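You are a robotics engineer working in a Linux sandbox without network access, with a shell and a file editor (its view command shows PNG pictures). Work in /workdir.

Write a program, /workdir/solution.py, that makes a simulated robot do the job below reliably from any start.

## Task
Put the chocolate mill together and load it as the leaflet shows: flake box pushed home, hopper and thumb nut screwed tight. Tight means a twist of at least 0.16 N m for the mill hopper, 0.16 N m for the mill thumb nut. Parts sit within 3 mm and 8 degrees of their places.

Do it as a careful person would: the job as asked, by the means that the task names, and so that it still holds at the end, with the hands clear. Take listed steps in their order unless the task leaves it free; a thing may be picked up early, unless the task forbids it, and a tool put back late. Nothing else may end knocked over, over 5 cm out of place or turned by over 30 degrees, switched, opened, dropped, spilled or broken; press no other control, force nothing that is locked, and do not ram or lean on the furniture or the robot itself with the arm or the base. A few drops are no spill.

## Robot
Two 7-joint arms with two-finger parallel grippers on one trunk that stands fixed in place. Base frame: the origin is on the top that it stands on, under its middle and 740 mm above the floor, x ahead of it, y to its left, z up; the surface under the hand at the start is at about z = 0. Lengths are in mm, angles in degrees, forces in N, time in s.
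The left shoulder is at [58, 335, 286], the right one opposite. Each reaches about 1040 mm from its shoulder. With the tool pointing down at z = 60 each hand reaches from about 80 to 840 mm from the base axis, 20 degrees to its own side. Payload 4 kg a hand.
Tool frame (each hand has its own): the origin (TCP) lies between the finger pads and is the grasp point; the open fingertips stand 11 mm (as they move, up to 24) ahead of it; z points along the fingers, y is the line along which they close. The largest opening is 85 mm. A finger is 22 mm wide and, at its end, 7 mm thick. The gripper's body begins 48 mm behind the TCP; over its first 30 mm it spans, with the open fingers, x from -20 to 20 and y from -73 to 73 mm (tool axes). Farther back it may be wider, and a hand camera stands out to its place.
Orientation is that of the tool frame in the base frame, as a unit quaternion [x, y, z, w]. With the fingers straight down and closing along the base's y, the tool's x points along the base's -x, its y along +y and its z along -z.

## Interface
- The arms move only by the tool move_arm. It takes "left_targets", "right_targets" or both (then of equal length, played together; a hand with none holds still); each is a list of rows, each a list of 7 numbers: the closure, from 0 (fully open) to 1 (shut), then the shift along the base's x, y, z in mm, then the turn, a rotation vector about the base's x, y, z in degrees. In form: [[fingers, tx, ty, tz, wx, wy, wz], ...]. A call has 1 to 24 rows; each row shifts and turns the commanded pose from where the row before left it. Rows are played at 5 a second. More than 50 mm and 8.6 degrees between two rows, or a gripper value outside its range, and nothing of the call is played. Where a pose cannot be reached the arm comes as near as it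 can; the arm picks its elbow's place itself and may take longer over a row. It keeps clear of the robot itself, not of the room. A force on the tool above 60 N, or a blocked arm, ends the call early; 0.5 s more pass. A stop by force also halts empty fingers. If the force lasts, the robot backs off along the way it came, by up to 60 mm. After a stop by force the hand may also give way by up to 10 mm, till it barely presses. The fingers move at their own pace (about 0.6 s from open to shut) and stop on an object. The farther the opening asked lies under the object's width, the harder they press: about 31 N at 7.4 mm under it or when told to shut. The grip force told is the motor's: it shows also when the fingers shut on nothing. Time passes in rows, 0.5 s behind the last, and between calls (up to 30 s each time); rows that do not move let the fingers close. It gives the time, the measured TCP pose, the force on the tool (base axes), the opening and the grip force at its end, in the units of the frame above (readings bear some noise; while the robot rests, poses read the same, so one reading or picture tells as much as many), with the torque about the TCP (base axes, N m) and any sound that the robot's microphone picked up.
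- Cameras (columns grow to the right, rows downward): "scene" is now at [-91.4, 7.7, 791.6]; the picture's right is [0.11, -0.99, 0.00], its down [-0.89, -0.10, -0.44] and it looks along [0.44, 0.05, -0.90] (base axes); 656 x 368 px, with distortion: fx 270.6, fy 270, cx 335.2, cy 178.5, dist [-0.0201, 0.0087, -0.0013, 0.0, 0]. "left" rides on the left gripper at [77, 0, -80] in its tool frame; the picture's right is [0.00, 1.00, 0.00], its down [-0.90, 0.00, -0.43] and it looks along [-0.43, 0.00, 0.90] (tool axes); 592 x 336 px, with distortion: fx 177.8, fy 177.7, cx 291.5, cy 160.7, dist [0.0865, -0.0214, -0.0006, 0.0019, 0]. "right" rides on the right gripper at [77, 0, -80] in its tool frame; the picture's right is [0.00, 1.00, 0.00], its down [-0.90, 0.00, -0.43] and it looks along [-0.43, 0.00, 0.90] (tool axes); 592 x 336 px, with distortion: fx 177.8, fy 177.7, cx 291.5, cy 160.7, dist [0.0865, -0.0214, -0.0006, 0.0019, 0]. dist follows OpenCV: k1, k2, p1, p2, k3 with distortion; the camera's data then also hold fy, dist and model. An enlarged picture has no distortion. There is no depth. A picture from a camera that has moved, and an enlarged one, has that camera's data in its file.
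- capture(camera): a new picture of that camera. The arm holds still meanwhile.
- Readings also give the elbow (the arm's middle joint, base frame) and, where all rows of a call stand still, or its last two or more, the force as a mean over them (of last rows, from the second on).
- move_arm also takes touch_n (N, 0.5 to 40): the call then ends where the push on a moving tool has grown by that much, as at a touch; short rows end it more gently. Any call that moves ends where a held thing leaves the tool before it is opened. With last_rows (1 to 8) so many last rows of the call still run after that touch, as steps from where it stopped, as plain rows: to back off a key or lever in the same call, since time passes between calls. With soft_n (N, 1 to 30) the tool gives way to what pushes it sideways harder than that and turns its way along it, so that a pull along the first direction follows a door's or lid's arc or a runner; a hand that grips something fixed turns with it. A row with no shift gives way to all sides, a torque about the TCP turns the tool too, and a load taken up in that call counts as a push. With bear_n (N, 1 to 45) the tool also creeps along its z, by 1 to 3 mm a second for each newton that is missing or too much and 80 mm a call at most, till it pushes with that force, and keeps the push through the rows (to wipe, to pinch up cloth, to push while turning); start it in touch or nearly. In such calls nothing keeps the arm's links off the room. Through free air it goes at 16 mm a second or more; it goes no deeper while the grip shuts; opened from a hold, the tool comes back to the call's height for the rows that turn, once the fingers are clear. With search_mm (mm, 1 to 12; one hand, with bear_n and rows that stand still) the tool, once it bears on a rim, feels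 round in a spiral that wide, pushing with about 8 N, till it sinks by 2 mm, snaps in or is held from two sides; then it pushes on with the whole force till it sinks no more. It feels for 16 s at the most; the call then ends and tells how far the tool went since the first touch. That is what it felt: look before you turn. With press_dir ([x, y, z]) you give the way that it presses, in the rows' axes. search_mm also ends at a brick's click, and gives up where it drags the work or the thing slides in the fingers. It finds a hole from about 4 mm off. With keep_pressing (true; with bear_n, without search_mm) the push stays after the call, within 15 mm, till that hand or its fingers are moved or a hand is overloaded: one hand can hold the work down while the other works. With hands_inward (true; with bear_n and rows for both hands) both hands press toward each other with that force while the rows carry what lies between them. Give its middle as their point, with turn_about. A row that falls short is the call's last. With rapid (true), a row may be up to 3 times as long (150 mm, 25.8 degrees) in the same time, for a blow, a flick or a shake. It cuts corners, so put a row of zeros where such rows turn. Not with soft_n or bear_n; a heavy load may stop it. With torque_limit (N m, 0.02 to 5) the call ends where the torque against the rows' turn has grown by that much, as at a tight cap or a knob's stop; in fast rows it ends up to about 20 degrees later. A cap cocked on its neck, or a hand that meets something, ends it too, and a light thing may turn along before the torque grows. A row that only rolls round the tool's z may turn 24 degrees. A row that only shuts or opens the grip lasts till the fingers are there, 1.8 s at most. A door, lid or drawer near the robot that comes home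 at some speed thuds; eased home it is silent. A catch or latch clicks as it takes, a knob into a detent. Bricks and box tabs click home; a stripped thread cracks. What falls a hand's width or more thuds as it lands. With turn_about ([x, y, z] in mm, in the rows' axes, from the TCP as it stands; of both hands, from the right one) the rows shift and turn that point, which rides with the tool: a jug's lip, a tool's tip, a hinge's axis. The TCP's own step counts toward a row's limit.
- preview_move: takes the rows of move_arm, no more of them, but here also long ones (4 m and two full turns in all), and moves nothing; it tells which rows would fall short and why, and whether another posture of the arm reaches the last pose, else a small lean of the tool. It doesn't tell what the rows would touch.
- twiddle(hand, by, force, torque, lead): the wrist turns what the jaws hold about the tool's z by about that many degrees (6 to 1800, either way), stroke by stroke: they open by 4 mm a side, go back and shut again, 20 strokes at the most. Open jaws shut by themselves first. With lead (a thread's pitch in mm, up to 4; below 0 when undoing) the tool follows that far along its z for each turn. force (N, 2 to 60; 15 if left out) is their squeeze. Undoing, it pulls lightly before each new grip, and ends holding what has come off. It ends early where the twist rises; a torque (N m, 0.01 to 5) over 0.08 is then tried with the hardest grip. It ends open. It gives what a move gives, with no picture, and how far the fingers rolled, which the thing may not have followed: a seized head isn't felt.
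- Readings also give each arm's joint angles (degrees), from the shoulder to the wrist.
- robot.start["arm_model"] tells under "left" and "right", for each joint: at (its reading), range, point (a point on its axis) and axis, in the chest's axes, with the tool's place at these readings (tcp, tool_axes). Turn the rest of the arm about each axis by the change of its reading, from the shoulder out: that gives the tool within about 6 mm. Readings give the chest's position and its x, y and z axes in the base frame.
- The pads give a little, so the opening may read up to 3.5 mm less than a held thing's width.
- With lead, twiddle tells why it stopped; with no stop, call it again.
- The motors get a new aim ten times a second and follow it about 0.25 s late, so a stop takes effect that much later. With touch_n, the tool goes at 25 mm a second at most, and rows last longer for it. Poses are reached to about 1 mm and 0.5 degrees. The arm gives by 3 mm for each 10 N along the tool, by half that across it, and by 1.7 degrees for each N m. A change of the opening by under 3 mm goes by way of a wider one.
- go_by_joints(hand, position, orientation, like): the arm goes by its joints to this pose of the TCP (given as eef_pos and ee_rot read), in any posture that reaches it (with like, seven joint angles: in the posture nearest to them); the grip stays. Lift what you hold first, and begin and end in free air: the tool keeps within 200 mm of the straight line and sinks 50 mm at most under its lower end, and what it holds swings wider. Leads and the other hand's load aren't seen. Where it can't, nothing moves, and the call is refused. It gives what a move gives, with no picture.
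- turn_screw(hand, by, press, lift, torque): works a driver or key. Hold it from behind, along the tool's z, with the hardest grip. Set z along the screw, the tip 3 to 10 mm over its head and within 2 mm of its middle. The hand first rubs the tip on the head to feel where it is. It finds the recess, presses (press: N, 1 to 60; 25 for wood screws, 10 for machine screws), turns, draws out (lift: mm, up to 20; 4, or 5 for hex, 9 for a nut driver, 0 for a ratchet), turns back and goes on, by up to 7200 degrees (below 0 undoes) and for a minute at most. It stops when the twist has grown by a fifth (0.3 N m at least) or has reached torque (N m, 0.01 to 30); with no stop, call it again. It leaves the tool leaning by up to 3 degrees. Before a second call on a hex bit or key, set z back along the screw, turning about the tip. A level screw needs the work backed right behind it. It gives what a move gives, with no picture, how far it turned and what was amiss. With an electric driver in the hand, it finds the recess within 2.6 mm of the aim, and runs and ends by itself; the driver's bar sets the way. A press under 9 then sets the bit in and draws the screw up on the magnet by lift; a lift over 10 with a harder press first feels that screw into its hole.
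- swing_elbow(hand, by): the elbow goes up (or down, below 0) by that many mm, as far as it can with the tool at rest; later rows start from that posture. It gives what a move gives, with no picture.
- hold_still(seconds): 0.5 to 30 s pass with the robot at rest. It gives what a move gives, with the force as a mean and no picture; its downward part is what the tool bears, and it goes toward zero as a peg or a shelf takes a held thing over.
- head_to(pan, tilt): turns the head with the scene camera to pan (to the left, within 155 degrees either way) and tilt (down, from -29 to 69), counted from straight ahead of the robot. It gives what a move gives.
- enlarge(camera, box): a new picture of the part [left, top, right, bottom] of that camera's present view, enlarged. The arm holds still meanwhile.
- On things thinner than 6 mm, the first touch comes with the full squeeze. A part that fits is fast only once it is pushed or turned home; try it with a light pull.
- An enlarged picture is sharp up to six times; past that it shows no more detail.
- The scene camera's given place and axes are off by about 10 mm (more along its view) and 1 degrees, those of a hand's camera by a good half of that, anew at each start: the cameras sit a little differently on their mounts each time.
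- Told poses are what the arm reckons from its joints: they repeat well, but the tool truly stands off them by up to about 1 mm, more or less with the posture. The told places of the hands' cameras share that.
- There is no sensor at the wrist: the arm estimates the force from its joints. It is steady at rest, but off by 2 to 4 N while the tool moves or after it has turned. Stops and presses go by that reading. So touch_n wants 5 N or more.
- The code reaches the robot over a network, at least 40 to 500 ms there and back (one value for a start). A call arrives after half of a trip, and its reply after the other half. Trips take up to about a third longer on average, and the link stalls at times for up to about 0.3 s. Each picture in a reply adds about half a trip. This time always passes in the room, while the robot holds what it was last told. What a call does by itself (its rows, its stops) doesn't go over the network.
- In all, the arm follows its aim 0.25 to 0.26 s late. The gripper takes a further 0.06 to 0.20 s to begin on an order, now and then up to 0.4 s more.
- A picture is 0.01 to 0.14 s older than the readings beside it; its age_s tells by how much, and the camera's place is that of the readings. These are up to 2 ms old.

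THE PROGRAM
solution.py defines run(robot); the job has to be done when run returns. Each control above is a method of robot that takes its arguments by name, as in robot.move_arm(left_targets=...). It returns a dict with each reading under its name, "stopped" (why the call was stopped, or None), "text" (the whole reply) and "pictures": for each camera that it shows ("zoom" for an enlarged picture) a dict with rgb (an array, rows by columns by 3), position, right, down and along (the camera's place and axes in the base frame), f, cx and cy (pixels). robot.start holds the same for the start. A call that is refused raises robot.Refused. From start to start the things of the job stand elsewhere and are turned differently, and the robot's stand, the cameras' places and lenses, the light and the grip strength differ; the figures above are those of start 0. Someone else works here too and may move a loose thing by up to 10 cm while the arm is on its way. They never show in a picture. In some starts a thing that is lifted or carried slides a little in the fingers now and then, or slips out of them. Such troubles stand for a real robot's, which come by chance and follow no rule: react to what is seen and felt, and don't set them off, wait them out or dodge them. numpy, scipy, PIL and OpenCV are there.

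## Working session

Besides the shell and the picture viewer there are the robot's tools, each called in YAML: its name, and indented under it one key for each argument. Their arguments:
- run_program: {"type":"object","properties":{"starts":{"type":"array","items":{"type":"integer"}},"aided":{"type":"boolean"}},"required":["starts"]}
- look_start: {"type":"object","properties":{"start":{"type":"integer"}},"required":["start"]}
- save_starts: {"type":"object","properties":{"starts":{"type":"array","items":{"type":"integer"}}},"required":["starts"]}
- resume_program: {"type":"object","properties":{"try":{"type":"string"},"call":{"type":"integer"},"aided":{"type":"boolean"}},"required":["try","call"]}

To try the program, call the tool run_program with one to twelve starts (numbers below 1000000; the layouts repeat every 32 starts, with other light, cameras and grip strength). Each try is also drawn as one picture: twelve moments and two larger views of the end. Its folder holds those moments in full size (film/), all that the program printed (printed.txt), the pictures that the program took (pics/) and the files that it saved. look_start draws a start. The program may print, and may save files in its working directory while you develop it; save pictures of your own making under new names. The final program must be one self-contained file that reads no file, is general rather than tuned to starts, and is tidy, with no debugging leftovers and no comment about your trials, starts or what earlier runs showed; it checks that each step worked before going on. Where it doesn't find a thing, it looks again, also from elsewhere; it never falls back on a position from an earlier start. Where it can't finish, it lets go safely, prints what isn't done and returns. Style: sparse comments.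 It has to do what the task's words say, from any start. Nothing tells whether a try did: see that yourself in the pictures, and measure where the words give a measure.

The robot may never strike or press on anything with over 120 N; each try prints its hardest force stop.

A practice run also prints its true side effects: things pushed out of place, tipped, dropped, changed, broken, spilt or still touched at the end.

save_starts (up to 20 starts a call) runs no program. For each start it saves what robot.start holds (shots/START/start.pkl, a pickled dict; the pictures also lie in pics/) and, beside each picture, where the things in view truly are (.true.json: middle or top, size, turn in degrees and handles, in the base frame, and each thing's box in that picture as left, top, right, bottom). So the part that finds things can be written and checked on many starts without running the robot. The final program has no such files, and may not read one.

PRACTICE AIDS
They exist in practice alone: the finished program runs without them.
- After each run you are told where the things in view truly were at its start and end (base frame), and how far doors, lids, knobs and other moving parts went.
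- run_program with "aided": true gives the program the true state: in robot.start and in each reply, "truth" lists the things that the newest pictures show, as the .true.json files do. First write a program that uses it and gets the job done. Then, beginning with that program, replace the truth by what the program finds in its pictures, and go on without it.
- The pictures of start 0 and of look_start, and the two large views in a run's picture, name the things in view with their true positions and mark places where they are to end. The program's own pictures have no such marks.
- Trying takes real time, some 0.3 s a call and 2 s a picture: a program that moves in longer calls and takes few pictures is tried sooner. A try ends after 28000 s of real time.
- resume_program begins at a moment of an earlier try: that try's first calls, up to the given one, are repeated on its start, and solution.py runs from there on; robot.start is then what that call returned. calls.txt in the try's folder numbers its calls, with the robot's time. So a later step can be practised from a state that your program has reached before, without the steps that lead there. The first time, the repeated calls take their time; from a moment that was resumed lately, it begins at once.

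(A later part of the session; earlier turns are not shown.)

```bash
cd /workdir && cat src/a_geom.py src/b_shapes.py src/c_parts.py
```

```text
"""Puts the chocolate mill together in the leaflet's order.

Parts are found by matching their edges in the pictures. Lengths are in mm and
angles in degrees; a pose is a 4 x 4 matrix.
"""
import functools
import itertools

import cv2
import numpy as np
from scipy import ndimage
from scipy.spatial.distance import cdist
from scipy.spatial.transform import Rotation

X, Y, Z = np.eye(3)


# ---------------------------------------------------------------- geometry

def pose(position=(0, 0, 0), rotation=None):
    result = np.eye(4)
    result[:3, 3] = position
    if rotation is not None:
        result[:3, :3] = rotation
    return result


def shift(x, y, z):
    return pose((x, y, z))


def turn(vector):
    return pose(rotation=cv2.Rodrigues(np.radians(np.asarray(vector, float)))[0])


def turn_vector(frame):
    return Rotation.from_matrix(frame[:3, :3]).as_rotvec(degrees=True)


def inverse(frame):
    return pose(-frame[:3, :3].T @ frame[:3, 3], frame[:3, :3].T)


def apply(frame, points):
    return np.asarray(points, float) @ frame[:3, :3].T + frame[:3, 3]


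def nudged(frame, step, vector=(0, 0, 0)):
    """The frame shifted, and turned about its own origin, in the parent's axes."""
    return pose(frame[:3, 3] + step, turn(vector)[:3, :3] @ frame[:3, :3])


def length(vector):
    return np.linalg.norm(vector, axis=-1)


def unit(vector):
    return vector / np.maximum(length(vector), 1e-9)[..., None]


def heading(vector):
    return float(np.degrees(np.arctan2(vector[1], vector[0])))


def angle_between(a, b):
    return float(np.degrees(np.arccos(np.clip(unit(a) @ unit(b), -1, 1))))


def wrapped(angle, period=360):
    return (angle + period / 2) % period - period / 2


# ---------------------------------------------------------------- shapes

class Cone:
    """A cut cone about the z of its frame; rims tells which ends show an edge."""

    def __init__(self, r0, r1, z0, z1, rims=(1, 1), frame=None, hole=False, paint=None, count=40):
        self.r, self.z, self.rims, self.hole, self.paint = (r0, r1), (z0, z1), rims, hole, paint
        self.frame = np.eye(4) if frame is None else frame
        self.back = inverse(self.frame)
        angles = np.arange(count) * 2 * np.pi / count
        self.ring = np.stack([np.cos(angles), np.sin(angles), 0 * angles], 1)
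        self.slope = (r1 - r0) / (z1 - z0)
        self.steps = max(1, round((z1 - z0) / 3))

    def depth(self, points):
        x, y, z = np.moveaxis(apply(self.back, points), -1, 0)
        side = np.hypot(x, y) - self.r[0] - self.slope * (z - self.z[0])
        ends = np.maximum(self.z[0] - z, z - self.z[1])
        return np.maximum(side, ends - 0.6 * self.hole)

    def line(self, outward):
        low, high = (outward * r + Z * z for r, z in zip(self.r, self.z))
        return segment(low, high, self.steps)

    def edges(self, eye):
        found = [(self.ring * r + Z * z, np.cross(Z, self.ring))
                 for r, z, shown in zip(self.r, self.z, self.rims) if shown]
        x, y, z = apply(self.back, eye)
        graze = (self.r[0] + self.slope * (z - self.z[0])) / max(np.hypot(x, y), 1e-6)
        if abs(graze) < 1 and not self.hole:
            for angle in np.arctan2(y, x) + np.array([-1, 1]) * np.arccos(graze):
                found.append(self.line(X * np.cos(angle) + Y * np.sin(angle)))
        return [(apply(self.frame, p), d @ self.frame[:3, :3].T) for p, d in found]

    def skin(self):
        ring = self.ring[::2]
        found = [self.line(outward)[0] for outward in ring]
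        found += [ring * r * k + Z * z for r, z in zip(self.r, self.z) for k in (0.6, 0.75, 0.92, 1)]
        return apply(self.frame, np.concatenate(found))


class Prism:
    """A convex outline, given anticlockwise, drawn out along z."""

    def __init__(self, outline, z0, z1, rims=(1, 1), hole=False, paint=None, spacing=3.0, posts=True):
        self.corners = np.c_[np.array(outline, float), np.zeros(len(outline))]
        self.z, self.rims, self.hole, self.paint, self.posts = (z0, z1), rims, hole, paint, posts
        self.sides = np.roll(self.corners, -1, 0) - self.corners
        self.normals = unit(np.cross(self.sides, Z))
        self.offsets = (self.normals * self.corners).sum(1)
        self.steps = [max(1, round(size / spacing)) for size in (*length(self.sides), z1 - z0)]

    def depth(self, points):
        side = (points @ self.normals.T - self.offsets).max(-1)
        ends = np.maximum(self.z[0] - points[..., 2], points[..., 2] - self.z[1])
        return np.maximum(side, ends - 0.6 * self.hole)

    def edges(self, eye):
        found = [segment(corner + Z * z, corner + side + Z * z, steps)
                 for z, shown in zip(self.z, self.rims) if shown
                 for corner, side, steps in zip(self.corners, self.sides, self.steps)]
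        facing = self.normals @ eye > self.offsets
        for corner, outline in zip(self.corners, facing != np.roll(facing, 1)):
            if outline and self.posts and not self.hole:
                found.append(segment(corner + Z * self.z[0], corner + Z * self.z[1], self.steps[-1]))
        return found

    def skin(self):
        ring = np.concatenate([self.corners] + [segment(c, c + s, (n + 1) // 2)[0]
                                                for c, s, n in zip(self.corners, self.sides, self.steps)])
        middle = self.corners.mean(0)
        found = [ring + Z * z for z in np.linspace(*self.z, self.steps[-1] // 2 + 2)]
        found += [middle + (ring - middle) * k + Z * z for z in self.z for k in (0.3, 0.6, 0.8, 0.92)]
        return np.concatenate(found)


def segment(start, end, steps):
    share = (np.arange(steps)[:, None] + 0.7) / (steps + 0.4)
    return start + share * (end - start), np.tile(unit(end - start), (steps, 1))


def block(x0, x1, y0, y1, z0, z1, **options):
    return Prism([(x0, y0), (x1, y0), (x1, y1), (x0, y1)], z0, z1, **options)


class Shape:
    """Solids and holes; a hole is cut from all that is listed before it."""

    def __init__(self, *pieces):
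        self.pieces = pieces
        skins = [piece.skin() for piece in pieces]
        paints = np.concatenate([[piece.paint or ""] * len(skin) for piece, skin in zip(pieces, skins)])
        skin = np.concatenate(skins)
        outside = np.abs(self.depth(skin)) < 0.2
        self.skin, self.paints = skin[outside], paints[outside]
        self.low, self.high = self.skin.min(0), self.skin.max(0)
        self.middle = (self.low + self.high) / 2
        self.radius = float(length(self.skin - self.middle).max())

    def depth(self, points):
        """About the distance from the surface; below zero inside."""
        result = np.full(points.shape[:-1], 1e3)
        for piece in self.pieces:
            own = piece.depth(points)
            result = np.maximum(result, -own) if piece.hole else np.minimum(result, own)
        return result

    def shows(self, points, eye):
        reach = np.r_[0.7, 1.5, 2.5, np.linspace(4, 1.6 * self.radius, 16)]
        rays = points[:, None] + unit(eye - points)[:, None] * reach[:, None]
        return self.depth(rays).min(1) > -0.15

    def edges(self, eye, stride=1):
        """Points and directions of the edges that show from the eye."""
        found = [edge for piece in self.pieces for edge in piece.edges(eye)]
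        points, directions = (np.concatenate(column)[::stride] for column in zip(*found))
        keep = (np.abs(self.depth(points)) < 0.25) & self.shows(points, eye)
        return points[keep], directions[keep]


# ---------------------------------------------------------------- the things

DOWN = turn(X * 180)
MOUNT = shift(77, 0, -80) @ turn(Y * -25.47) @ turn(Z * 90)
PALM = 48

# Heights and depths in the base's own frame: z is the spindle, the drawer opens to -y.
DECK, HOUSING_FRONT, HOUSING_TOP, HOPPER_RIM, SPINDLE_TIP = 16, -47, 70, 112, 153
BOX_HALF, BOX_KNOB_END, BOX_KNOB_HEIGHT, CRANK_THROW = 39.4, -61, 19, 61.6


def fingertip(width):
    """How far the fingertips stand ahead of the TCP at that opening."""
    return float(np.sqrt(57.15 ** 2 - (width / 2 - 4.9) ** 2)) - 32.5


def hand_shape(width):
    half, tip = width / 2, fingertip(width)
    pieces = [block(-20, 20, -45, 45, -78, -PALM, spacing=5), block(-14, 14, -73, 73, -95, -55, spacing=5),
              block(-38, 38, -40, 40, -142, -78, spacing=8), block(57, 108, -22, 22, -120, -69, spacing=5),
              block(-78, 44, -46, 46, -190, -140, spacing=8)]
    for reach, inner, outer, back, front in ((11, 0, 7.5, 38, 0), (8, 0, 15, 45, 16), (19.5, 0, 16, 60, 37),
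                                             (14, 8, 33, 62, 43)):
        pieces += [block(-reach, reach, *sorted((side * (half + inner), side * (half + outer))),
                         tip - back, tip - front, spacing=3.5) for side in (-1, 1)]
    for side in (-1, 1):
        pieces.append(block(-19.5, 19.5, *sorted((side * (6 + 0.45 * half), side * (48 + 0.6 * half))),
                            -55, tip - 60, spacing=5))
    return Shape(*pieces)


class Grip:
    """A way to hold a part: the tool's pose in the part's frame, and the opening."""

    def __init__(self, width, point, spin, pitch, reach):
        self.width, self.pitch, self.reach = width, pitch, reach
        self.frame = (pose(point) @ turn(Z * spin) @ DOWN @ turn(Y * pitch)
                      @ shift(0, 0, reach - fingertip(width)))


def top_grips(width, point, lowest, spins, pitches):
    """Grips from above that leave the part bare below the given height."""
    return [Grip(width, point, spin, pitch,
                 (point[2] - lowest - 11 * abs(np.sin(np.radians(pitch)))) / np.cos(np.radians(pitch)))
            for pitch in pitches for spin in spins]


def side_grips(width, point, spins, reaches):
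    """Grips from all round, to stand a part up or bring it within reach."""
    return [Grip(width, point, spin, pitch, reach)
            for pitch in range(-150, 151, 15) for spin in spins for reach in reaches]


class Thing:
    """A thing on the table; frame is its pose, once it has been found."""

    def __init__(self, name, shape, paint, period=360, seat=None, rests=(), grips=(), spare_grips=()):
        self.name, self.shape, self.paint, self.period = name, shape, paint, period
        self.seat, self.rests, self.grips, self.spare_grips = seat, rests, grips, spare_grips
        self.frame, self.fitted = None, False

    @property
    def middle(self):
        return apply(self.frame, self.shape.middle)


def make_base():
    return Thing("base", Shape(
        block(-47, 47, -47, 47, 61.5, 69, rims=(0, 1), posts=False, spacing=4, paint="brown"),
        Cone(28.7, 28.7, 61.5, 69, hole=True),
        block(-47, 47, -47, 47, 54, 61.5, rims=(1, 0), posts=False, spacing=4, paint="brown"),
        Cone(21.9, 21.9, 54, 61.5, rims=(0, 1), hole=True),
        block(-44, -30, -44, 44, 14.5, 54, rims=(1, 0), spacing=5),
        block(30, 44, -44, 44, 14.5, 54, rims=(1, 0), spacing=5),
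        block(-31, 31, 36, 44, 14.5, 54, rims=(1, 0), posts=False, spacing=5),
        block(-65, 65, -105, 60, 0, 14.5, spacing=5, paint="green"),
        block(-22, 22, -4, 4, 56, 60.5, rims=(0, 1), posts=False),
        Cone(4, 4, 60.5, 150, rims=(0, 0)),
        Cone(3, 3, 150, SPINDLE_TIP, rims=(0, 1), count=16)), "green")


def make_parts():
    """The parts in the leaflet's order, each with its seat on the base."""
    round_spins, leans = range(0, 360, 15), (0, -10, 10, -20, 20)
    lying, flipped = turn(X * 90), turn(X * 180)
    pull, knob = shift(0, -BOX_HALF, BOX_KNOB_HEIGHT) @ lying, shift(CRANK_THROW, 0, 0)
    box = Thing("flake box", Shape(
        block(-28.5, 28.5, -BOX_HALF, BOX_HALF, 0, 35, paint="beech"),
        block(-25, 25, -35.8, 35.8, 4, 35, hole=True),
        block(-28.5, 28.5, -BOX_HALF, BOX_HALF, 0, 4, rims=(0, 0), posts=False),
        Cone(4.5, 4.5, 0, 11, (0, 0), pull),
        Cone(9, 9, 11, 18, (1, 0), pull, paint="brass", count=20),
        Cone(9, 6, 18, 21.5, (0, 1), pull, paint="brass", count=20)),
        "brass", 360, shift(0, -3.5, DECK), (turn(Y * 90), turn(Y * -90), turn(X * -90), flipped),
        top_grips(57, (0, -24, 25), 14, [-90], (0, -15)) + top_grips(57, (0, -24, 25), 12, [90], [30]),
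        [g for y in (-20, 0, 20) for g in side_grips(57, (0, y, 22), (-90, 90), [8])])
    disc = Thing("grating disc", Shape(
        Cone(27, 27, 0, 1.8, rims=(0, 1), paint="steel", count=56),
        Cone(8.9, 8.9, 1.8, 17.7, paint="steel", count=24),
        Cone(4.5, 4.5, 0, 17.7, hole=True, count=16)),
        "steel", 0, shift(0, 0, 62), (flipped, turn(X * 138)),
        top_grips(17.5, (0, 0, 14), 8, round_spins, leans),
        side_grips(17.5, (0, 0, 12), round_spins, [4]) + side_grips(53, (0, 0, 1), round_spins, [6]))
    hopper = Thing("hopper", Shape(
        Cone(29.2, 29.2, 11.3, 47.7, paint="brass"),
        Cone(27.1, 27.1, 0, 11.3, rims=(1, 0), paint="brass"),
        Cone(23.7, 23.7, 0, 47.7, hole=True)),
        "brass", 0, shift(0, 0, 64), (lying, flipped),
        top_grips(58, (0, 0, 41), 33, round_spins, [0]),
        side_grips(58, (0, 0, 32), round_spins, (12, 5)))
    wheel = Thing("chocolate wheel", Shape(
        Cone(22.6, 22.6, 0, 25.3, paint="cream"),
        Cone(10.3, 10.3, 0, 25.3, hole=True, count=28)),
        "cream", 0, shift(0, 0, 64), (lying,),
        top_grips(44, (0, 0, 23), 17, round_spins, leans),
        side_grips(44, (0, 0, 17), round_spins, (9, 4)))
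    plate = Thing("press plate", Shape(
        Cone(22.7, 22.7, 0, 4.3, paint="black"),
        Cone(11.9, 11.9, 4.3, 39.2, rims=(0, 1), paint="black", count=24),
        block(-7.2, 7.2, -7.2, 7.2, 39.2, 50.7, spacing=2, paint="black"),
        Cone(4.5, 4.5, 0, 50.7, hole=True, count=16)),
        "black", 90, shift(0, 0, 90), (turn(X * 107),),
        top_grips(14.4, (0, 0, 46), 40.5, range(0, 360, 90), leans),
        side_grips(23.5, (0, 0, 27), round_spins, (10, 5)))
    crank = Thing("crank", Shape(
        Prism([(-12.6, -12.9), (12.6, -12.9), (66.5, -7.4), (70.5, -3), (70.5, 3), (66.5, 7.4), (12.6, 12.9),
               (-12.6, 12.9)], 0, 11.7, paint="steel"),
        block(-7.9, 7.9, -7.9, 7.9, 0, 11.7, hole=True, spacing=2),
        Cone(4.8, 4.8, 11.7, 20.5, (0, 0), knob),
        Cone(9.9, 11, 20.5, 35.3, (1, 0), knob, paint="brown", count=24),
        Cone(11, 7, 35.3, 43, (0, 1), knob, paint="brown", count=20)),
        "brown", 360, shift(0, 0, 129.5), (turn(X * 86), turn(X * -86), turn(Y * 155)),
        top_grips(26, (3, 0, 7), 2.5, (0, 180), (0, -10, 10)),
        side_grips(21.5, (CRANK_THROW, 0, 30), round_spins, (8, 5))
        + side_grips(26, (3, 0, 6), (0, 180), [4]))
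    nut = Thing("thumb nut", Shape(
        Cone(14.9, 14.9, 4.3, 15.4, paint="brass"),
        Cone(10, 10, 0, 4.3, rims=(0, 0)),
        Cone(4.2, 4.2, 0, 15.4, hole=True, count=20)),
        "brass", 0, shift(0, 0, 141.5), (lying, flipped),
        top_grips(29.5, (0, 0, 11), 5, round_spins, [0]),
        side_grips(29.5, (0, 0, 11), round_spins, (4, 1)))
    return box, disc, hopper, wheel, plate, crank, nut


BOARD = Shape(block(-100, 100, -100, 100, 0, 8, spacing=8))
LEAFLET = Shape(block(-210, 210, 0, 297, -40, 0, rims=(0, 1), posts=False, spacing=12))
LEAFLET_LEAN = turn(Z * -90) @ turn(X * 63)
TRUNK = Shape(Cone(52, 52, 0, 60), block(-60, 72, -28, 28, 0, 140, spacing=30),
              block(-160, 30, -35, 35, 0, 850, spacing=90))
```

```bash
cd /workdir && cat src/d_view.py src/e_find.py
```

```text
# ---------------------------------------------------------------- pictures

# The range of each paint's tones, counted from those of the table's wood.
PAINTS = {
    "wood": ((-1.2, -0.05, -0.07), (0.5, 0.05, 0.09)),
    "grey": ((-1.0, -0.26, -0.32), (0.7, -0.15, -0.19)),
    "steel": ((-0.6, -0.28, -0.34), (0.8, -0.11, -0.15)),
    "black": ((-1.8, -0.28, -0.36), (-0.5, -0.10, -0.16)),
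    "green": ((-1.2, -0.52, -0.28), (-0.1, -0.27, -0.12)),
    "brown": ((-1.1, 0.08, -0.17), (-0.25, 0.32, 0.0)),
    "brass": ((-0.9, 0.04, 0.28), (0.3, 0.36, 0.75)),
    "beech": ((-0.6, 0.04, 0.03), (0.3, 0.17, 0.18)),
    "cream": ((-0.1, -0.20, -0.14), (0.7, -0.07, 0.03)),
}
PAINT_SLACK = np.float32([0.12, 0.025, 0.03])


class View:
    """A picture as tones (brightness and two colour ratios, all logarithmic), with its camera."""

    def __init__(self, picture, frame=None, wood=(0, 0, 0), hidden=None):
        self.rgb = np.asarray(picture["rgb"])
        self.f, self.centre = float(picture["f"]), np.array([picture["cx"], picture["cy"]], float)
        self.bend = np.array(picture.get("dist", (0, 0))[:2], float)
        self.frame = camera_frame(picture) if frame is None else frame
        self.wood, self.hidden = np.float32(wood), hidden
        self.size = np.array(self.rgb.shape[1::-1])
        red, green, blue = cv2.split(np.log(cv2.GaussianBlur(self.rgb.astype(np.float32), (0, 0), 0.7) + 14))
        self.tones = cv2.merge([(red + green + blue) / 3, 2 * (red - green), 1.5 * (green - blue)]) - self.wood

    def around(self, point, radius, scale):
        """The part of the picture round a point, at so many pixels for one mm at most."""
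        middle, half = self.project(point), 1.2 * radius * self.scale(point)
        low = np.clip(middle - half, 0, self.size - 16).astype(int)
        high = np.clip(middle + half, low + 16, self.size).astype(int)
        zoom = min(1.0, max(scale / self.scale(point), 12 / (high - low).min()))
        rgb = cv2.resize(self.rgb[low[1]:high[1], low[0]:high[0]], None, fx=zoom, fy=zoom,
                         interpolation=cv2.INTER_AREA)
        cx, cy = (self.centre - low + 0.5) * zoom - 0.5
        return View(dict(rgb=rgb, f=self.f * zoom, cx=cx, cy=cy, dist=self.bend), self.frame, self.wood, self.hidden)

    def ray(self, pixel):
        bent = (np.asarray(pixel, float) - self.centre) / self.f
        flat = bent
        for _ in range(4):
            flat = bent / (1 + self.bend[0] * (flat @ flat) + self.bend[1] * (flat @ flat) ** 2)
        return self.frame[:3, :3] @ np.r_[flat, 1]

    def point_at(self, pixel, height):
        ray = self.ray(pixel)
        return self.frame[:3, 3] + ray * (height - self.frame[2, 3]) / min(ray[2], -0.05)

    def project(self, points):
        local = apply(inverse(self.frame), points)
        flat = local[..., :2] / np.maximum(local[..., 2:], 1)
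        if self.bend.any():
            square = np.minimum((flat ** 2).sum(-1, keepdims=True), 3.5)
            flat = flat * (1 + self.bend[0] * square + self.bend[1] * square ** 2)
        return flat * self.f + self.centre

    def covers(self, points, margin=3):
        pixels = self.project(points)
        inside = ((pixels > margin) & (pixels < self.size - 1 - margin)).all(-1)
        return inside if self.hidden is None else inside & ~self.hidden(points, self.frame[:3, 3])

    def scale(self, point):
        """Pixels for one mm at that point."""
        return self.f / max((point - self.frame[:3, 3]) @ self.frame[:3, 2], 20)

    def sample(self, pixels, image=None):
        image = self.tones if image is None else image
        flat = pixels.reshape(len(pixels), -1, 2).astype(np.float32)
        values = cv2.remap(image, flat, None, cv2.INTER_LINEAR, borderMode=cv2.BORDER_REPLICATE)
        return values.reshape(pixels.shape[:-1] + image.shape[2:])


def likeness(tones, paint):
    low, high = np.float32(PAINTS[paint])
    beyond = np.maximum(np.maximum(low - tones, tones - high), 0) / PAINT_SLACK
    return np.exp(-0.5 * (beyond ** 2).sum(-1))


def wood_tone(picture):
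    """The table's tone in a camera's wide picture."""
    view = View(picture)
    points = np.stack(np.meshgrid(np.arange(0.0, 450, 8), np.arange(-400.0, 400, 8), [0.0]), -1).reshape(-1, 3)
    tones = view.sample(view.project(points[view.covers(points)]))
    return np.median(tones[tones[:, 2] > np.percentile(tones[:, 2], [5, 85]).mean()], 0)


def camera_frame(picture):
    axes = np.stack([picture[name] for name in ("right", "down", "along")], 1)
    return pose(picture["position"], Rotation.from_matrix(axes).as_matrix())


class Trace:
    """How strong the picture's edges are across each edge of a posed shape."""

    def __init__(self, shape, frame, view, reach):
        points, directions = shape.edges(apply(inverse(frame), view.frame[:3, 3]))
        points, directions = apply(frame, points), directions @ frame[:3, :3].T
        along = view.project(points + 0.1 * directions) - view.project(points)
        self.scale = view.scale(apply(frame, shape.middle))
        keep = view.covers(points) & (length(along) > 0.025 * self.scale)
        self.share = float(keep.mean())
        self.points, along = points[keep], unit(along[keep])
        if len(self.points) < 8:
            self.points = self.points[:0]
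            return
        self.pixels = view.project(self.points)
        self.across = along[:, ::-1] * (1, -1)
        self.pull = np.stack([((view.project(self.points + 0.1 * axis) - self.pixels) * self.across).sum(1)
                              for axis in (X, Y, Z)], 1) * 10 / self.scale
        stride = max(0.5, reach * self.scale / 14)
        count = int(max(reach * self.scale, 2.5) / stride) + 1
        gap = max(1, round(max(1.0, 0.22 * self.scale) / stride))
        offsets = np.arange(-count - gap, count + gap + 1) * stride
        spread = np.linspace(-1, 1, 5) * max(1.5, 1.1 * self.scale)
        grid = (self.pixels[:, None, None] + self.across[:, None, None] * offsets[:, None, None]
                + along[:, None, None] * spread[:, None])
        tones = view.sample(grid).mean(2)
        self.contrast = length(tones[:, 2 * gap:] - tones[:, :-2 * gap])
        self.offsets = offsets[gap:-gap] / self.scale
        floor = max(0.02, 2.5 * np.percentile(self.contrast, 25))
        self.weight = (self.contrast ** 2 / (self.contrast ** 2 + floor ** 2)) ** 2 * np.sqrt(
            self.contrast / np.maximum(self.contrast.max(1, keepdims=True), 1e-6))
        peak = ndimage.maximum_filter1d(self.contrast, 2 * gap + 1, axis=1)
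        self.weight *= (self.contrast / np.maximum(peak, 1e-6)) ** 4

    def match(self, moved, blur):
        """Where the nearest strong edge lies for each point, and how sure that is."""
        blur = max(blur, 0.7 / self.scale)
        weight = self.weight * np.exp(-0.5 * ((self.offsets - moved[:, None]) / blur) ** 2)
        return weight @ self.offsets / (weight.sum(1) + 1e-9), weight.max(1)


def fit(shape, frame, views, blurs=(3, 1.5, 0.7, 0.35), give=(30, 30, 30, 30, 30, 30), home=None):
    """Moves a posed shape onto the pictures' edges; gives the pose and how well it matches.

    give tells how far it may stray from home: mm along, then degrees about, the base's axes.
    """
    home = frame if home is None else home
    stiff = np.diag(1 / np.array(give, float) ** 2)
    score = 0.0
    for blur in blurs:
        traces = [t for t in (Trace(shape, frame, view, 3 * blur) for view in views) if len(t.points)]
        if not traces:
            return frame, 0.0
        slopes = [np.c_[t.pull, np.radians(np.cross(t.points - frame[:3, 3], t.pull))] for t in traces]
        strayed = np.r_[frame[:3, 3] - home[:3, 3], turn_vector(frame @ inverse(home))]
        stacked, step = np.concatenate(slopes), np.zeros(6)
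        for _ in range(6):
            aim, sure = map(np.concatenate, zip(*(t.match(s @ step, blur) for t, s in zip(traces, slopes))))
            weighted = stacked.T * sure / (8 * blur ** 2)
            step = np.linalg.solve(weighted @ stacked + stiff, weighted @ aim - stiff @ strayed)
        frame, score = nudged(frame, step[:3], step[3:]), float(sure.mean())
    return frame, score


# ---------------------------------------------------------------- finding things

LEVEL = (30, 30, 0.5, 0.2, 0.2, 30)


def edge_maps(view):
    """For eight directions, how clearly an edge runs across it at each pixel."""
    dx, dy = (cv2.Sobel(view.tones, cv2.CV_32F, *order, scale=0.25) for order in ((1, 0), (0, 1)))
    xx, xy, yy = (dx * dx).sum(-1), (dx * dy).sum(-1), (dy * dy).sum(-1)
    floor = max(0.04 ** 2, 6 * float(np.percentile(xx + yy, 30)))
    maps = []
    for angle in np.arange(8) * np.pi / 8:
        cos, sin = float(np.cos(angle)), float(np.sin(angle))
        power = cos * cos * xx + 2 * cos * sin * xy + sin * sin * yy
        clear = cv2.GaussianBlur(power / (power + floor) * (power / (xx + yy + 1e-9)) ** 3, (0, 0), 0.8)
        maps.append(clear - 0.5 * cv2.GaussianBlur(clear, (0, 0), 4))
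    return maps


def turnings(thing, rests):
    """The ways it may lie: upright or leaning on an edge, and on the given other sides."""
    spins = [turn(Z * spin) for spin in np.arange(0, thing.period or 1, 7.5 if thing.period == 360 else 22.5)]
    if thing.seat is None:
        return spins
    leans = ([turn(axis * 11) for axis in (X, -X, Y, -Y)] if thing.period == 360 else
             [turn(apply(turn(Z * way), X * lean)) for lean in (14, 29) for way in range(0, 360, 40)])
    found = [spin @ lean for spin in spins for lean in [np.eye(4), *leans]]
    return found + [turn(Z * spin) @ rest for rest in rests for spin in range(0, 360, 8)]


def painted(shape, frame, eye):
    """Some of the points that show from the eye, for each paint."""
    found = {}
    for paint in sorted(set(shape.paints) - {""}):
        points = shape.skin[shape.paints == paint]
        points = points[::len(points) // 45 | 1]
        points = points[shape.shows(points, apply(inverse(frame), eye))]
        if len(points) > 3:
            found[paint] = apply(frame, points + 0.12 * (points.mean(0) - points))
    return found


def paint_match(shape, frame, view):
    shares = []
    for paint, points in painted(shape, frame, view.frame[:3, 3]).items():
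        points = points[view.covers(points)]
        if len(points) > 3:
            shares.append(likeness(view.sample(view.project(points)), paint).mean())
    return float(np.mean(shares)) if shares else 0.0


def quality(shape, frame, view):
    """From 0 to 1: how well the picture bears out the shape in that pose."""
    trace = Trace(shape, frame, view, 4)
    if not len(trace.points):
        return 0.0
    edges = trace.match(np.zeros(len(trace.points)), 0.6)[1].mean()
    return float(edges * min(1, 0.3 + paint_match(shape, frame, view)) * min(1, trace.share / 0.4))


def search(thing, view, near, reach, turns, ground=4.0, keep=6):
    """The best pose for the thing within reach of a point, and its quality."""
    shape, eye = thing.shape, view.frame[:3, 3]
    small = view.around(near, reach + shape.radius, 34 / shape.radius)
    paints = sorted(set(shape.paints) - {""})
    span = int(reach * small.scale(near)) + 1
    maps = np.pad(np.array(edge_maps(small) + [likeness(small.tones, paint) for paint in paints], np.float32),
                  ((0, 0), (2 * span, 2 * span), (2 * span, 2 * span)))
    windows = np.lib.stride_tricks.sliding_window_view(maps, (2 * span + 1,) * 2, axis=(1, 2))

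    def tally(layers, pixels):
        column, row = np.clip(np.round(pixels).astype(int) + span, 0, small.size + 2 * span - 1).T
        return windows[layers, row, column].mean(0)

    guesses = []
    for turning in turns:
        centred = turning @ pose(-shape.middle)
        height = near[2] if ground is None else ground - apply(centred, shape.skin[::3])[:, 2].min()
        frame = pose(small.point_at(small.project(near), height)) @ centred
        points, directions = shape.edges(apply(inverse(frame), eye), 2)
        pixels = small.project(apply(frame, points))
        along = small.project(apply(frame, points + directions)) - pixels
        score = tally(np.round(np.arctan2(along[:, 0], -along[:, 1]) * 8 / np.pi).astype(int) % 8, pixels)
        for paint, spots in painted(shape, frame, eye).items():
            score = score + 0.25 / len(paints) * tally(8 + paints.index(paint), small.project(spots))
        row, column = np.unravel_index(score.argmax(), score.shape)
        middle = small.point_at(small.project(near) + (column - span, row - span), height)
        guesses.append((score.max(), pose(middle) @ centred))
    guesses.sort(key=lambda guess: -guess[0])
    coarse = shape.radius / 22
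    give = (30, 30, 8, *((8, 8, 10) if thing.seat is not None else (1, 1, 10)))
    fits = [fit(shape, frame, [view], (coarse, coarse, 0.6 * coarse, 0.8, 0.5), give)[0] for _, frame in guesses[:keep]]
    return max(((frame, quality(shape, frame, view)) for frame in fits), key=lambda found: found[1])


def hints(thing, view, count):
    """Pixels where the thing's paint gathers; steel also has to be dotted with holes."""
    scale = view.scale(view.point_at(view.size / 2, 0))
    size = min(12.0, thing.shape.radius / 3) if thing.period != 360 or thing.seat is None else 6.0
    clue = likeness(cv2.GaussianBlur(view.tones, (0, 0), 1.0), thing.paint)
    if thing.paint == "steel":
        kernel = cv2.getStructuringElement(cv2.MORPH_ELLIPSE, (2 * int(2 * scale + 1) + 1,) * 2)
        clue = clue * np.clip(cv2.morphologyEx(view.tones[..., 0], cv2.MORPH_BLACKHAT, kernel) * 12 - 0.3, 0.1, 4)
    clue = cv2.GaussianBlur(clue, (0, 0), max(1.0, size * scale))
    rows, columns = np.nonzero((clue == ndimage.maximum_filter(clue, int(40 * scale) | 1)) & (clue > 0.12))
    order = np.argsort(-clue[rows, columns])[:count]
    return list(zip(columns[order], rows[order]))


class Plan:
    """The table from above: where wood shows, and where something grey."""

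    CELL = 5.0

    def __init__(self, view):
        self.view = view
        xs, ys = np.arange(-150, 1100, self.CELL), np.arange(-1000, 1000, self.CELL)
        self.points = np.stack(np.meshgrid(xs, ys, [0.0], indexing="ij"), -1)[:, :, 0]
        seen = view.covers(self.points.reshape(-1, 3)).reshape(len(xs), len(ys))
        tones = view.sample(view.project(self.points))
        self.wood, self.grey = (np.float32(likeness(tones, paint) * seen) for paint in ("wood", "grey"))

    def walls(self):
        """The table's right, left and far edges, as outward normals and offsets."""
        wood = ndimage.binary_opening(cv2.blur(self.wood, (3, 3)) > 0.6, iterations=2)
        spots, best = self.points[wood & (self.points[..., 0] > 100)], (-1, [])
        for skew in np.arange(-60, 60, 0.5):
            points, walls, sharpness = spots, [], 0
            for way in (-90, 90, 0):
                normal = apply(turn(Z * (skew + way)), X)
                counts = np.histogram(points @ normal, 240, (250, 250 + 240 * self.CELL))[0]
                end = int(np.argmax(np.convolve(counts, np.ones(4), "valid") < 10))
                sharpness += counts[max(0, end - 3):end].sum()
                walls.append((normal, 250 + end * self.CELL))
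                points = points[points @ normal < walls[-1][1]]
            best = max(best, (sharpness, walls), key=lambda found: found[0])
        return best[1]

    def find(self, patches, spins, allowed):
        """Where grey (weight above zero) and wooden patches fit best: the score and the pose."""
        half = int(np.abs([patch[:4] for patch in patches]).max() * 1.42 / self.CELL)
        steps = np.arange(-half, half + 1) * self.CELL
        grid = np.stack(np.meshgrid(steps, steps, [0.0], indexing="ij"), -1)[:, :, 0]
        best = (-1.0, None)
        for spin in spins:
            x, y, _ = np.moveaxis(apply(turn(Z * -spin), grid), -1, 0)
            masks = [(x > x0) & (x <= x1) & (y > y0) & (y <= y1) for x0, x1, y0, y1, _ in patches]
            kernel = sum(mask * patch[4] / mask.sum() for mask, patch in zip(masks, patches))
            score = cv2.filter2D(self.grey - self.wood, -1, np.float32(kernel), borderType=cv2.BORDER_CONSTANT)
            cell = np.unravel_index(np.where(allowed, score, -1).argmax(), score.shape)
            if score[cell] > best[0]:
                best = (score[cell], pose(self.points[cell]) @ turn(Z * spin))
        return best

    def leaflet(self, skew, inside):
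        patches = [(0, 70, -205, 205, 0.4), (-30, 0, -210, 210, -0.3),
                   (0, 50, 230, 270, -0.15), (0, 50, -270, -230, -0.15)]
        foot = self.find(patches, skew + np.arange(-20, 21, 2), inside > 100)[1]
        return fit(LEAFLET, foot @ LEAFLET_LEAN, [self.view], (12, 8, 5, 3), (20, 20, 0.5, 0.2, 0.2, 3))[0]

    def boards(self, allowed):
        patches = [(-100, 100, -100, 100, 0.6), (100, 120, -100, 100, -0.1), (-120, -100, -100, 100, -0.1),
                   (-100, 100, 100, 120, -0.1), (-100, 100, -120, -100, -0.1)]
        found = []
        while len(found) < 4:
            score, board = self.find(patches, range(0, 90, 3), allowed)
            if score < 0.33:
                break
            found.append(fit(BOARD, board, [self.view], (6, 4, 2.5, 2), (10, 10, 0.5, 0.2, 0.2, 3))[0])
            allowed = allowed & (length(self.points - board[:3, 3]) > 195)
        return found
```

```bash
cd /workdir && cat src/f_arm.py src/g_room.py src/h_eyes.py
```

```text
# ---------------------------------------------------------------- arms

UPPER_ARM, FOREARM, WRIST_TO_TCP, LINK_RADIUS = 420.8, 314.4, 309.5, 48
JOINT_LOW = np.array([-170, -120, -170, 8, -170, 10, -171])
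JOINT_HIGH = np.array([170, 120, 170, 143, 170, 115, 171])
JOINT_SIGNS = {"left": np.array([-1, 1, 1, 1, 1, 1, 1]), "right": np.array([1, 1, -1, 1, -1, 1, -1])}


class Setback(Exception):
    """A step went wrong and may be tried again."""


def chain(shoulder, angles):
    """The tool's pose, and each joint's place and axis."""
    frame, places, axes = pose(shoulder), [], []
    for axis, angle, link in zip((Z, Y, Z, Y, Z, Y, Z), angles, (0, 0, UPPER_ARM, 0, FOREARM, 0, WRIST_TO_TCP)):
        places.append(frame[:3, 3])
        axes.append(frame[:3, :3] @ axis)
        frame = frame @ turn(axis * angle) @ shift(0, 0, link)
    return frame * (-1, -1, 1, 1), np.array(places), np.array(axes)


def posture(shoulder, tool, swivel=0):
    """Joint angles for a tool pose, the elbow swivelled so far from straight up."""
    wrist = apply(tool, -Z * WRIST_TO_TCP) - shoulder
    span, line = np.clip(length(wrist), 120, UPPER_ARM + FOREARM - 0.01), unit(wrist)
    up = apply(turn(line * swivel), unit(Z - line * line[2]))
    along = (UPPER_ARM ** 2 - FOREARM ** 2 + span ** 2) / (2 * span)
    upper = unit(line * along + up * np.sqrt(UPPER_ARM ** 2 - along ** 2))
    hinge = np.cross(up, line)
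    rest = np.stack([np.cross(hinge, upper), hinge, upper], 1)
    first = min((ball_angles(rest, sign) for sign in (1, -1)), key=lambda angles: abs(angles[2]))
    bend = angle_between(upper, line * span - upper * UPPER_ARM)
    rest = (rest @ turn(Y * bend)[:3, :3]).T @ tool[:3, :3] * (-1, -1, 1)
    return np.r_[first, bend, ball_angles(rest, 1)]


def ball_angles(rotation, sign):
    """Turns about z, y and z that make up a rotation."""
    first, second = heading(sign * rotation[:, 2]), sign * angle_between(Z, rotation[:, 2])
    return first, second, heading((turn(Z * first) @ turn(Y * second))[:3, :3].T @ rotation[:, 0])


def within_range(angles):
    return bool(((angles > JOINT_LOW) & (angles < JOINT_HIGH)).all())


def follow(shoulder, angles, tool):
    """The joints after a short step to that pose, with the least joint motion."""
    for _ in range(2):
        frame, places, axes = chain(shoulder, angles)
        slopes = np.c_[np.radians(np.cross(axes, frame[:3, 3] - places)), axes].T
        angles = angles + np.linalg.pinv(slopes) @ difference(frame, tool)
    return angles


def difference(start, end):
    return np.r_[end[:3, 3] - start[:3, 3], turn_vector(end @ inverse(start))]


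def straight(start, end, step=45.0, angle=8.0):
    """Poses along the straight way, without the first."""
    change = difference(start, end)
    count = int(max(length(change[:3]) / step, length(change[3:]) / angle)) + 1
    return [nudged(start, change[:3] * k / count, change[3:] * k / count) for k in range(1, count + 1)]


class Arm:
    """One arm with its hand and camera; load is the part that it holds, at held in the tool's frame."""

    def __init__(self, robot, side, readings):
        self.robot, self.side, self.readings = robot, side, readings
        self.shoulder = np.r_[robot.start["arm_model"][side]["point"][0][:2], robot.start["chest position"][2]]
        self.mount, self.calibrated = MOUNT, False
        self.opening, self.load, self.held = 85.0, None, None
        self.rest, self.wood = None, wood_tone(robot.start["pictures"][side])

    def reading(self, name):
        return np.array(self.readings[f"{self.side}_{name}"], float)

    @property
    def tool(self):
        return pose(self.reading("eef_pos"), Rotation.from_quat(self.reading("ee_rot")).as_matrix())

    @property
    def angles(self):
        return self.reading("joint angles") * JOINT_SIGNS[self.side]

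    @property
    def width(self):
        return float(self.reading("grip_width"))

    def call(self, control, **arguments):
        try:
            reply = getattr(self.robot, control)(**arguments)
        except self.robot.Refused as refusal:
            raise Setback(f"{control} was refused: {refusal}") from refusal
        self.readings.update(reply)
        return reply

    def play(self, changes, **options):
        """Plays shifts and turns as rows; gives why they were stopped, or None."""
        rows = [[float(np.clip(1 - self.opening / 85, 0, 1)), *map(float, change)] for change in changes]
        for first in range(0, len(rows), 24):
            stopped = self.call("move_arm", **{f"{self.side}_targets": rows[first:first + 24]}, **options)["stopped"]
            if stopped:
                return stopped
        return None

    def trace(self, frames, **options):
        return self.play([difference(a, b) for a, b in zip([self.tool, *frames], frames)], **options)

    def go(self, *goals, step=45.0, **options):
        legs = zip([self.tool, *goals], goals)
        return self.trace([frame for start, end in legs for frame in straight(start, end, step)], **options)

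    def set_opening(self, opening):
        self.opening = opening
        return self.play([np.zeros(6)])

    def take_posture(self, angles):
        tool = self.tool
        self.call("go_by_joints", hand=self.side, position=tool[:3, 3].tolist(),
                  orientation=Rotation.from_matrix(tool[:3, :3]).as_quat().tolist(),
                  like=(angles * JOINT_SIGNS[self.side]).tolist())

    def links(self, angles):
        """Points along the middle of the arm, from its foot to the gripper."""
        tool, places, _ = chain(self.shoulder, angles)
        knots = [self.shoulder * (1, 1, 0), places[0], places[3], places[5], apply(tool, -Z * 160)]
        return np.concatenate([np.linspace(a, b, 10) for a, b in zip(knots, knots[1:])])

    def bulk(self, angles=None):
        """Middles of balls, as thick as the links, that cover the arm and its hand."""
        angles = self.angles if angles is None else angles
        hand = [(0, -35, -20), (0, 35, -20), (0, -35, -70), (0, 35, -70), (0, 0, -115), (70, 0, -95), (-40, 0, -165)]
        return np.concatenate([self.links(angles), apply(chain(self.shoulder, angles)[0], hand)])


# ---------------------------------------------------------------- ways through the room

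SWIVELS = (0, 15, -15, 30, -30)


@functools.cache
def hand_model(width):
    """The hand's shape at a whole number of mm, and points all over it."""
    shape = hand_shape(width)
    cells = np.round(shape.skin / np.where(shape.skin[:, 2:] > -20, 3, 8))
    return shape, shape.skin[np.unique(cells, axis=0, return_index=True)[1]]


class Room:
    """All that the arms have to keep clear of."""

    def __init__(self, arms, things):
        self.arms, self.things = arms, things
        self.walls, self.boards, self.leaflet = [], [], None

    def other(self, arm):
        return self.arms[arm is self.arms[0]]

    def wall_gap(self, points):
        return np.min([offset - points @ normal for normal, offset in self.walls], 0)

    def fixture_gap(self, points):
        gap = np.minimum(self.wall_gap(points), TRUNK.depth(points))
        if self.leaflet is not None:
            gap = np.minimum(gap, LEAFLET.depth(apply(inverse(self.leaflet), points)))
        return gap

    def ground(self, points, spare=0.0):
        """The height of the table or board under each point."""
        height = np.zeros(points.shape[:-1])
        for board in self.boards:
            over = np.abs(apply(inverse(board), points)[..., :2]).max(-1) < BOARD.high[0] + spare
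            height = np.where(over, BOARD.high[2], height)
        return height

    def thing_gap(self, points, ignore=()):
        gap = 40.0
        for thing in self.things:
            if thing.frame is not None and thing not in ignore:
                near = points[length(points - thing.middle) < thing.shape.radius + gap]
                if len(near):
                    gap = min(gap, thing.shape.depth(apply(inverse(thing.frame), near)).min())
        return gap

    def arm_is_clear(self, arm, angles, other_bulk):
        links = arm.links(angles)[12:]
        return (within_range(angles) and self.fixture_gap(links).min() > LINK_RADIUS + 22
                and cdist(links, other_bulk).min() > 2 * LINK_RADIUS + 20
                and cdist(links[-12:], arm.links(angles)[:12]).min() > 2 * LINK_RADIUS + 10)

    def hand_gap(self, tool, width, load=None, ignore=()):
        """The room that the hand and its load have, less what fixtures need to spare."""
        points = hand_model(round(width))[1]
        points = apply(tool, points if load is None else np.concatenate([points, load]))
        if (points[:, 2] - self.ground(points, 2.5)).min() < 1.2:
            return -1.0
        sparse = points[::5]
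        low = sparse[sparse[:, 2] < 340, :2]
        columns = min(length(low - arm.shoulder[:2]).min(initial=1e3) for arm in self.arms) - LINK_RADIUS
        return min(self.fixture_gap(sparse).min() - 12, columns - 12, self.thing_gap(points, ignore))

    def reaches(self, arm, tools):
        """Whether the arm can take all these poses while the other one rests."""
        other = self.other(arm)
        bulk = other.bulk(other.rest)
        return any(all(self.arm_is_clear(arm, posture(arm.shoulder, tool, swivel), bulk) for tool in tools)
                   for swivel in SWIVELS[:3])

    def sweep(self, arm, start, goal, roll):
        """Poses on a way that turns each joint evenly, from a wrist roll near the given one."""
        first, last = posture(arm.shoulder, start), posture(arm.shoulder, goal)
        first[6] = roll + wrapped(first[6] - roll)
        dense = [chain(arm.shoulder, angles)[0] for angles in np.linspace(first, last, 25)]
        steps = np.array([difference(a, b) for a, b in zip(dense, dense[1:])])
        rows = np.r_[0, np.cumsum(np.maximum(length(steps[:, :3]) / 46, length(steps[:, 3:]) / 8) + 1e-6)]
        shares = np.interp(np.linspace(0, rows[-1], int(rows[-1]) + 2), rows, np.linspace(0, 1, 25))
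        frames = [chain(arm.shoulder, first + share * (last - first))[0] for share in shares[1:-1]] + [goal]
        return [frame for a, b in zip([start, *frames], frames) for frame in straight(a, b, 49.5, 8.5)]

    def ways(self, arm, goal):
        """Ways to the goal on which the hand and its load stay clear, the lowest first."""
        start, width = arm.tool, arm.width if arm.load else max(arm.width, arm.opening)
        load = apply(arm.held, arm.load.shape.skin[::5]) if arm.load else None

        def gap(tool):
            return self.hand_gap(tool, width, load, [arm.load])

        needs = [min(14, gap(end) - 2) for end in (start, goal)]
        lowest = min(start[2, 3], goal[2, 3])
        for height in [lowest] + [h for h in (130, 180, 230, 280, 340, 400) if h > lowest + 15]:
            high_start, high_goal = (nudged(end, Z * max(0, height - end[2, 3])) for end in (start, goal))
            way = straight(start, high_start) if height > start[2, 3] else []
            way += self.sweep(arm, high_start, high_goal, arm.angles[6])
            way += straight(high_goal, goal, 35) if height > goal[2, 3] else []
            dense = [frame for a, b in zip([start, *way], way) for frame in straight(a, b, 17, 5)]
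            if all(gap(frame) > min(14, *(need + 0.15 * length(frame[:2, 3] - end[:2, 3])
                                          for need, end in zip(needs, (start, goal)))) for frame in dense):
                yield way

    def arm_follows(self, arm, angles, way):
        bulk = self.other(arm).bulk()
        cramped = not self.arm_is_clear(arm, angles, bulk)
        for count, frame in enumerate(way):
            angles = follow(arm.shoulder, angles, frame)
            clear = self.arm_is_clear(arm, angles, bulk)
            cramped = cramped and not clear and count < 3
            if not clear and not cramped:
                return False
        return True

    def route(self, arm, goal, onward=()):
        """A way to the goal, and the posture to take first if the present one won't do."""
        beyond = [frame for a, b in zip([goal, *onward], onward) for frame in straight(a, b)]
        ways = []
        for way in self.ways(arm, goal):
            if self.arm_follows(arm, arm.angles, way + beyond):
                return way, None
            ways.append(way)
        bulk = self.other(arm).bulk()
        for swivel, way in itertools.product(SWIVELS, ways):
            angles = posture(arm.shoulder, arm.tool, swivel)
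            if (abs(angles[6] - arm.angles[6]) < 90 and self.arm_is_clear(arm, angles, bulk)
                    and self.arm_follows(arm, angles, way + beyond)):
                return way, angles
        raise Setback(f"the {arm.side} arm finds no clear way")

    def travel(self, arm, goal, onward=()):
        """Takes the hand to the goal, in a posture that suits the onward poses too."""
        way, angles = self.route(arm, goal, onward)
        if angles is not None:
            arm.take_posture(angles)
            way = straight(arm.tool, way[0], 49.5, 8.5) + way[1:]
        stopped = arm.trace(way)
        miss = difference(arm.tool, goal)
        if stopped or length(miss[:3]) > 6 or length(miss[3:]) > 3:
            raise Setback(f"the {arm.side} hand did not get there: {stopped or 'out of reach'}")


# ---------------------------------------------------------------- looking

FOUND, SURE = 0.45, 0.62


class Eyes:
    """The three cameras, and what is known of how they sit on their mounts."""

    def __init__(self, robot, room):
        self.robot, self.room = robot, room
        self.lenses = dict(robot.start["pictures"])
        self.wood, self.head_error = wood_tone(self.lenses["scene"]), np.eye(4)

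    def behind_arms(self):
        balls = np.concatenate([arm.bulk() for arm in self.room.arms])

        def hidden(points, eye):
            spread = np.sqrt(np.maximum(1 - ((LINK_RADIUS + 4) / length(balls - eye)) ** 2, 0))
            return (np.float32(unit(points - eye)) @ np.float32(unit(balls - eye)).T > spread).any(-1)
        return hidden

    @staticmethod
    def behind_fingers(arm):
        shape, back = hand_model(round(arm.width))[0], inverse(arm.tool)

        def hidden(points, eye):
            points, eye = apply(back, points), apply(back, eye)
            planes = np.array([19, 13, 10, 5, 0, -5, -10])
            shares = np.clip((planes - eye[0]) / np.minimum(points[..., :1] - eye[0], -1e-3), 0, 1)
            return shape.depth(eye + shares[..., None] * (points - eye)[..., None, :]).min(-1) < 1
        return hidden

    def view(self, picture, arm=None):
        if arm:
            return View(picture, arm.tool @ arm.mount, arm.wood, self.behind_fingers(arm))
        return View(picture, camera_frame(picture) @ self.head_error, self.wood, self.behind_arms())

    def turn_head(self, pan, tilt):
        self.robot.head_to(pan=float(pan), tilt=float(tilt))
        self.lenses["scene"] = self.robot.capture(camera="scene")["pictures"]["scene"]
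        return self.view(self.lenses["scene"])

    def close_up(self, point, radius, arm=None):
        """An enlarged picture round a point, from a hand's camera or else the head's."""
        camera = arm.side if arm else "scene"
        wide = self.view(self.lenses[camera], arm)
        toward = unit(point - wide.frame[:3, 3])
        sideways = unit(np.cross(wide.frame[:3, 1], toward))
        spokes = np.array([sideways, np.cross(toward, sideways)])
        pixels = wide.project(point + radius * np.concatenate([spokes, -spokes]))
        half = wide.size * np.clip((np.ptp(pixels, axis=0) / wide.size).max(), 1 / 6, 0.9) / 2
        middle = np.clip((pixels.min(0) + pixels.max(0)) / 2, half, wide.size - half)
        box = np.round(np.r_[middle - half, middle + half]).astype(int).tolist()
        return self.view(self.robot.enlarge(camera=camera, box=box)["pictures"]["zoom"], arm)

    def table_spots(self, step, margin):
        spots = np.array([(x, y, 0.0) for x in np.arange(-40, 950, step) for y in np.arange(-900, 901, step)])
        return spots[self.on_table(spots, margin)]

    def on_table(self, points, margin=25):
        """Whether a loose part could lie there."""
        sheet = apply(LEAFLET_LEAN @ inverse(self.room.leaflet), points)
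        behind = (sheet[..., 0] > -5) & (np.abs(sheet[..., 1]) < 215)
        return (self.room.wall_gap(points) > margin) & (points[..., 0] > -90) & ~behind

    def tiles(self):
        """Enlarged pictures from the head that between them cover the table."""
        spots, views = self.table_spots(40, 60), []
        spots = spots[self.view(self.lenses["scene"]).covers(spots, 12)]
        while len(spots) and len(views) < 12:
            corner = spots[np.argmax(spots[:, 1] - 0.2 * spots[:, 0])]
            near = spots[(np.abs(spots - corner) < (330, 560, 1)).all(1)]
            views.append(self.close_up((near.min(0) + near.max(0)) / 2, 200))
            pixels = views[-1].project(spots)
            covered = ((pixels > 25) & (pixels < views[-1].size - 25)).all(1)
            spots = spots[~covered & (length(spots - corner) > 1)]
        return views

    def pin_down(self, thing, view, near, reach):
        """Searches for the thing as it usually lies, then on its other sides."""
        usual = thing.rests[:2] if thing.name == "crank" else ()
        found = search(thing, view, near, reach, turnings(thing, usual))
        if found[1] < SURE + 0.1 and thing.rests:
            rests = [turn(Z * spin) @ rest for rest in thing.rests for spin in range(0, 360, 8)]
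            fallen = search(thing, view, near, reach, rests)
            if fallen[1] > found[1] + 0.06:
                return fallen
        return found

    def is_vacant(self, thing, point):
        others = [other for other in self.room.things if other is not thing and other.frame is not None]
        return all(other.shape.depth(apply(inverse(other.frame), point)) > 6
                   and length(other.middle - point) > 0.6 * other.shape.radius for other in others)

    def find(self, thing, views, arm=None):
        """Looks for the thing in wide pictures and makes sure in a close one."""
        shape, leads = thing.shape, []
        spot = shape.skin[shape.paints == thing.paint].mean(0)
        reach = length(spot - shape.middle) + 0.5 * shape.radius
        upright = [turn(Z * spin) for spin in np.arange(0, thing.period or 1, 12 if thing.period == 360 else 45)]
        for view in views:
            points = [view.point_at(pixel, spot[2] + 4) for pixel in hints(thing, view, 40)]
            points = [p for p in points if self.on_table(p) and view.covers(p) and self.is_vacant(thing, p)]
            leads += [(search(thing, view, p, reach, upright, keep=1)[1], p) for p in points[:4]]
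        leads.sort(key=lambda lead: -lead[0])
        best, tried = (None, FOUND), []
        for _, point in leads:
            if len(tried) < 3 and best[1] < SURE and all(length(point - other) > 25 for other in tried):
                tried.append(point)
                view = self.close_up(point, reach + shape.radius, arm)
                best = max(best, self.pin_down(thing, view, point, reach), key=lambda found: found[1])
        thing.frame = best[0]
        return thing.frame is not None
```

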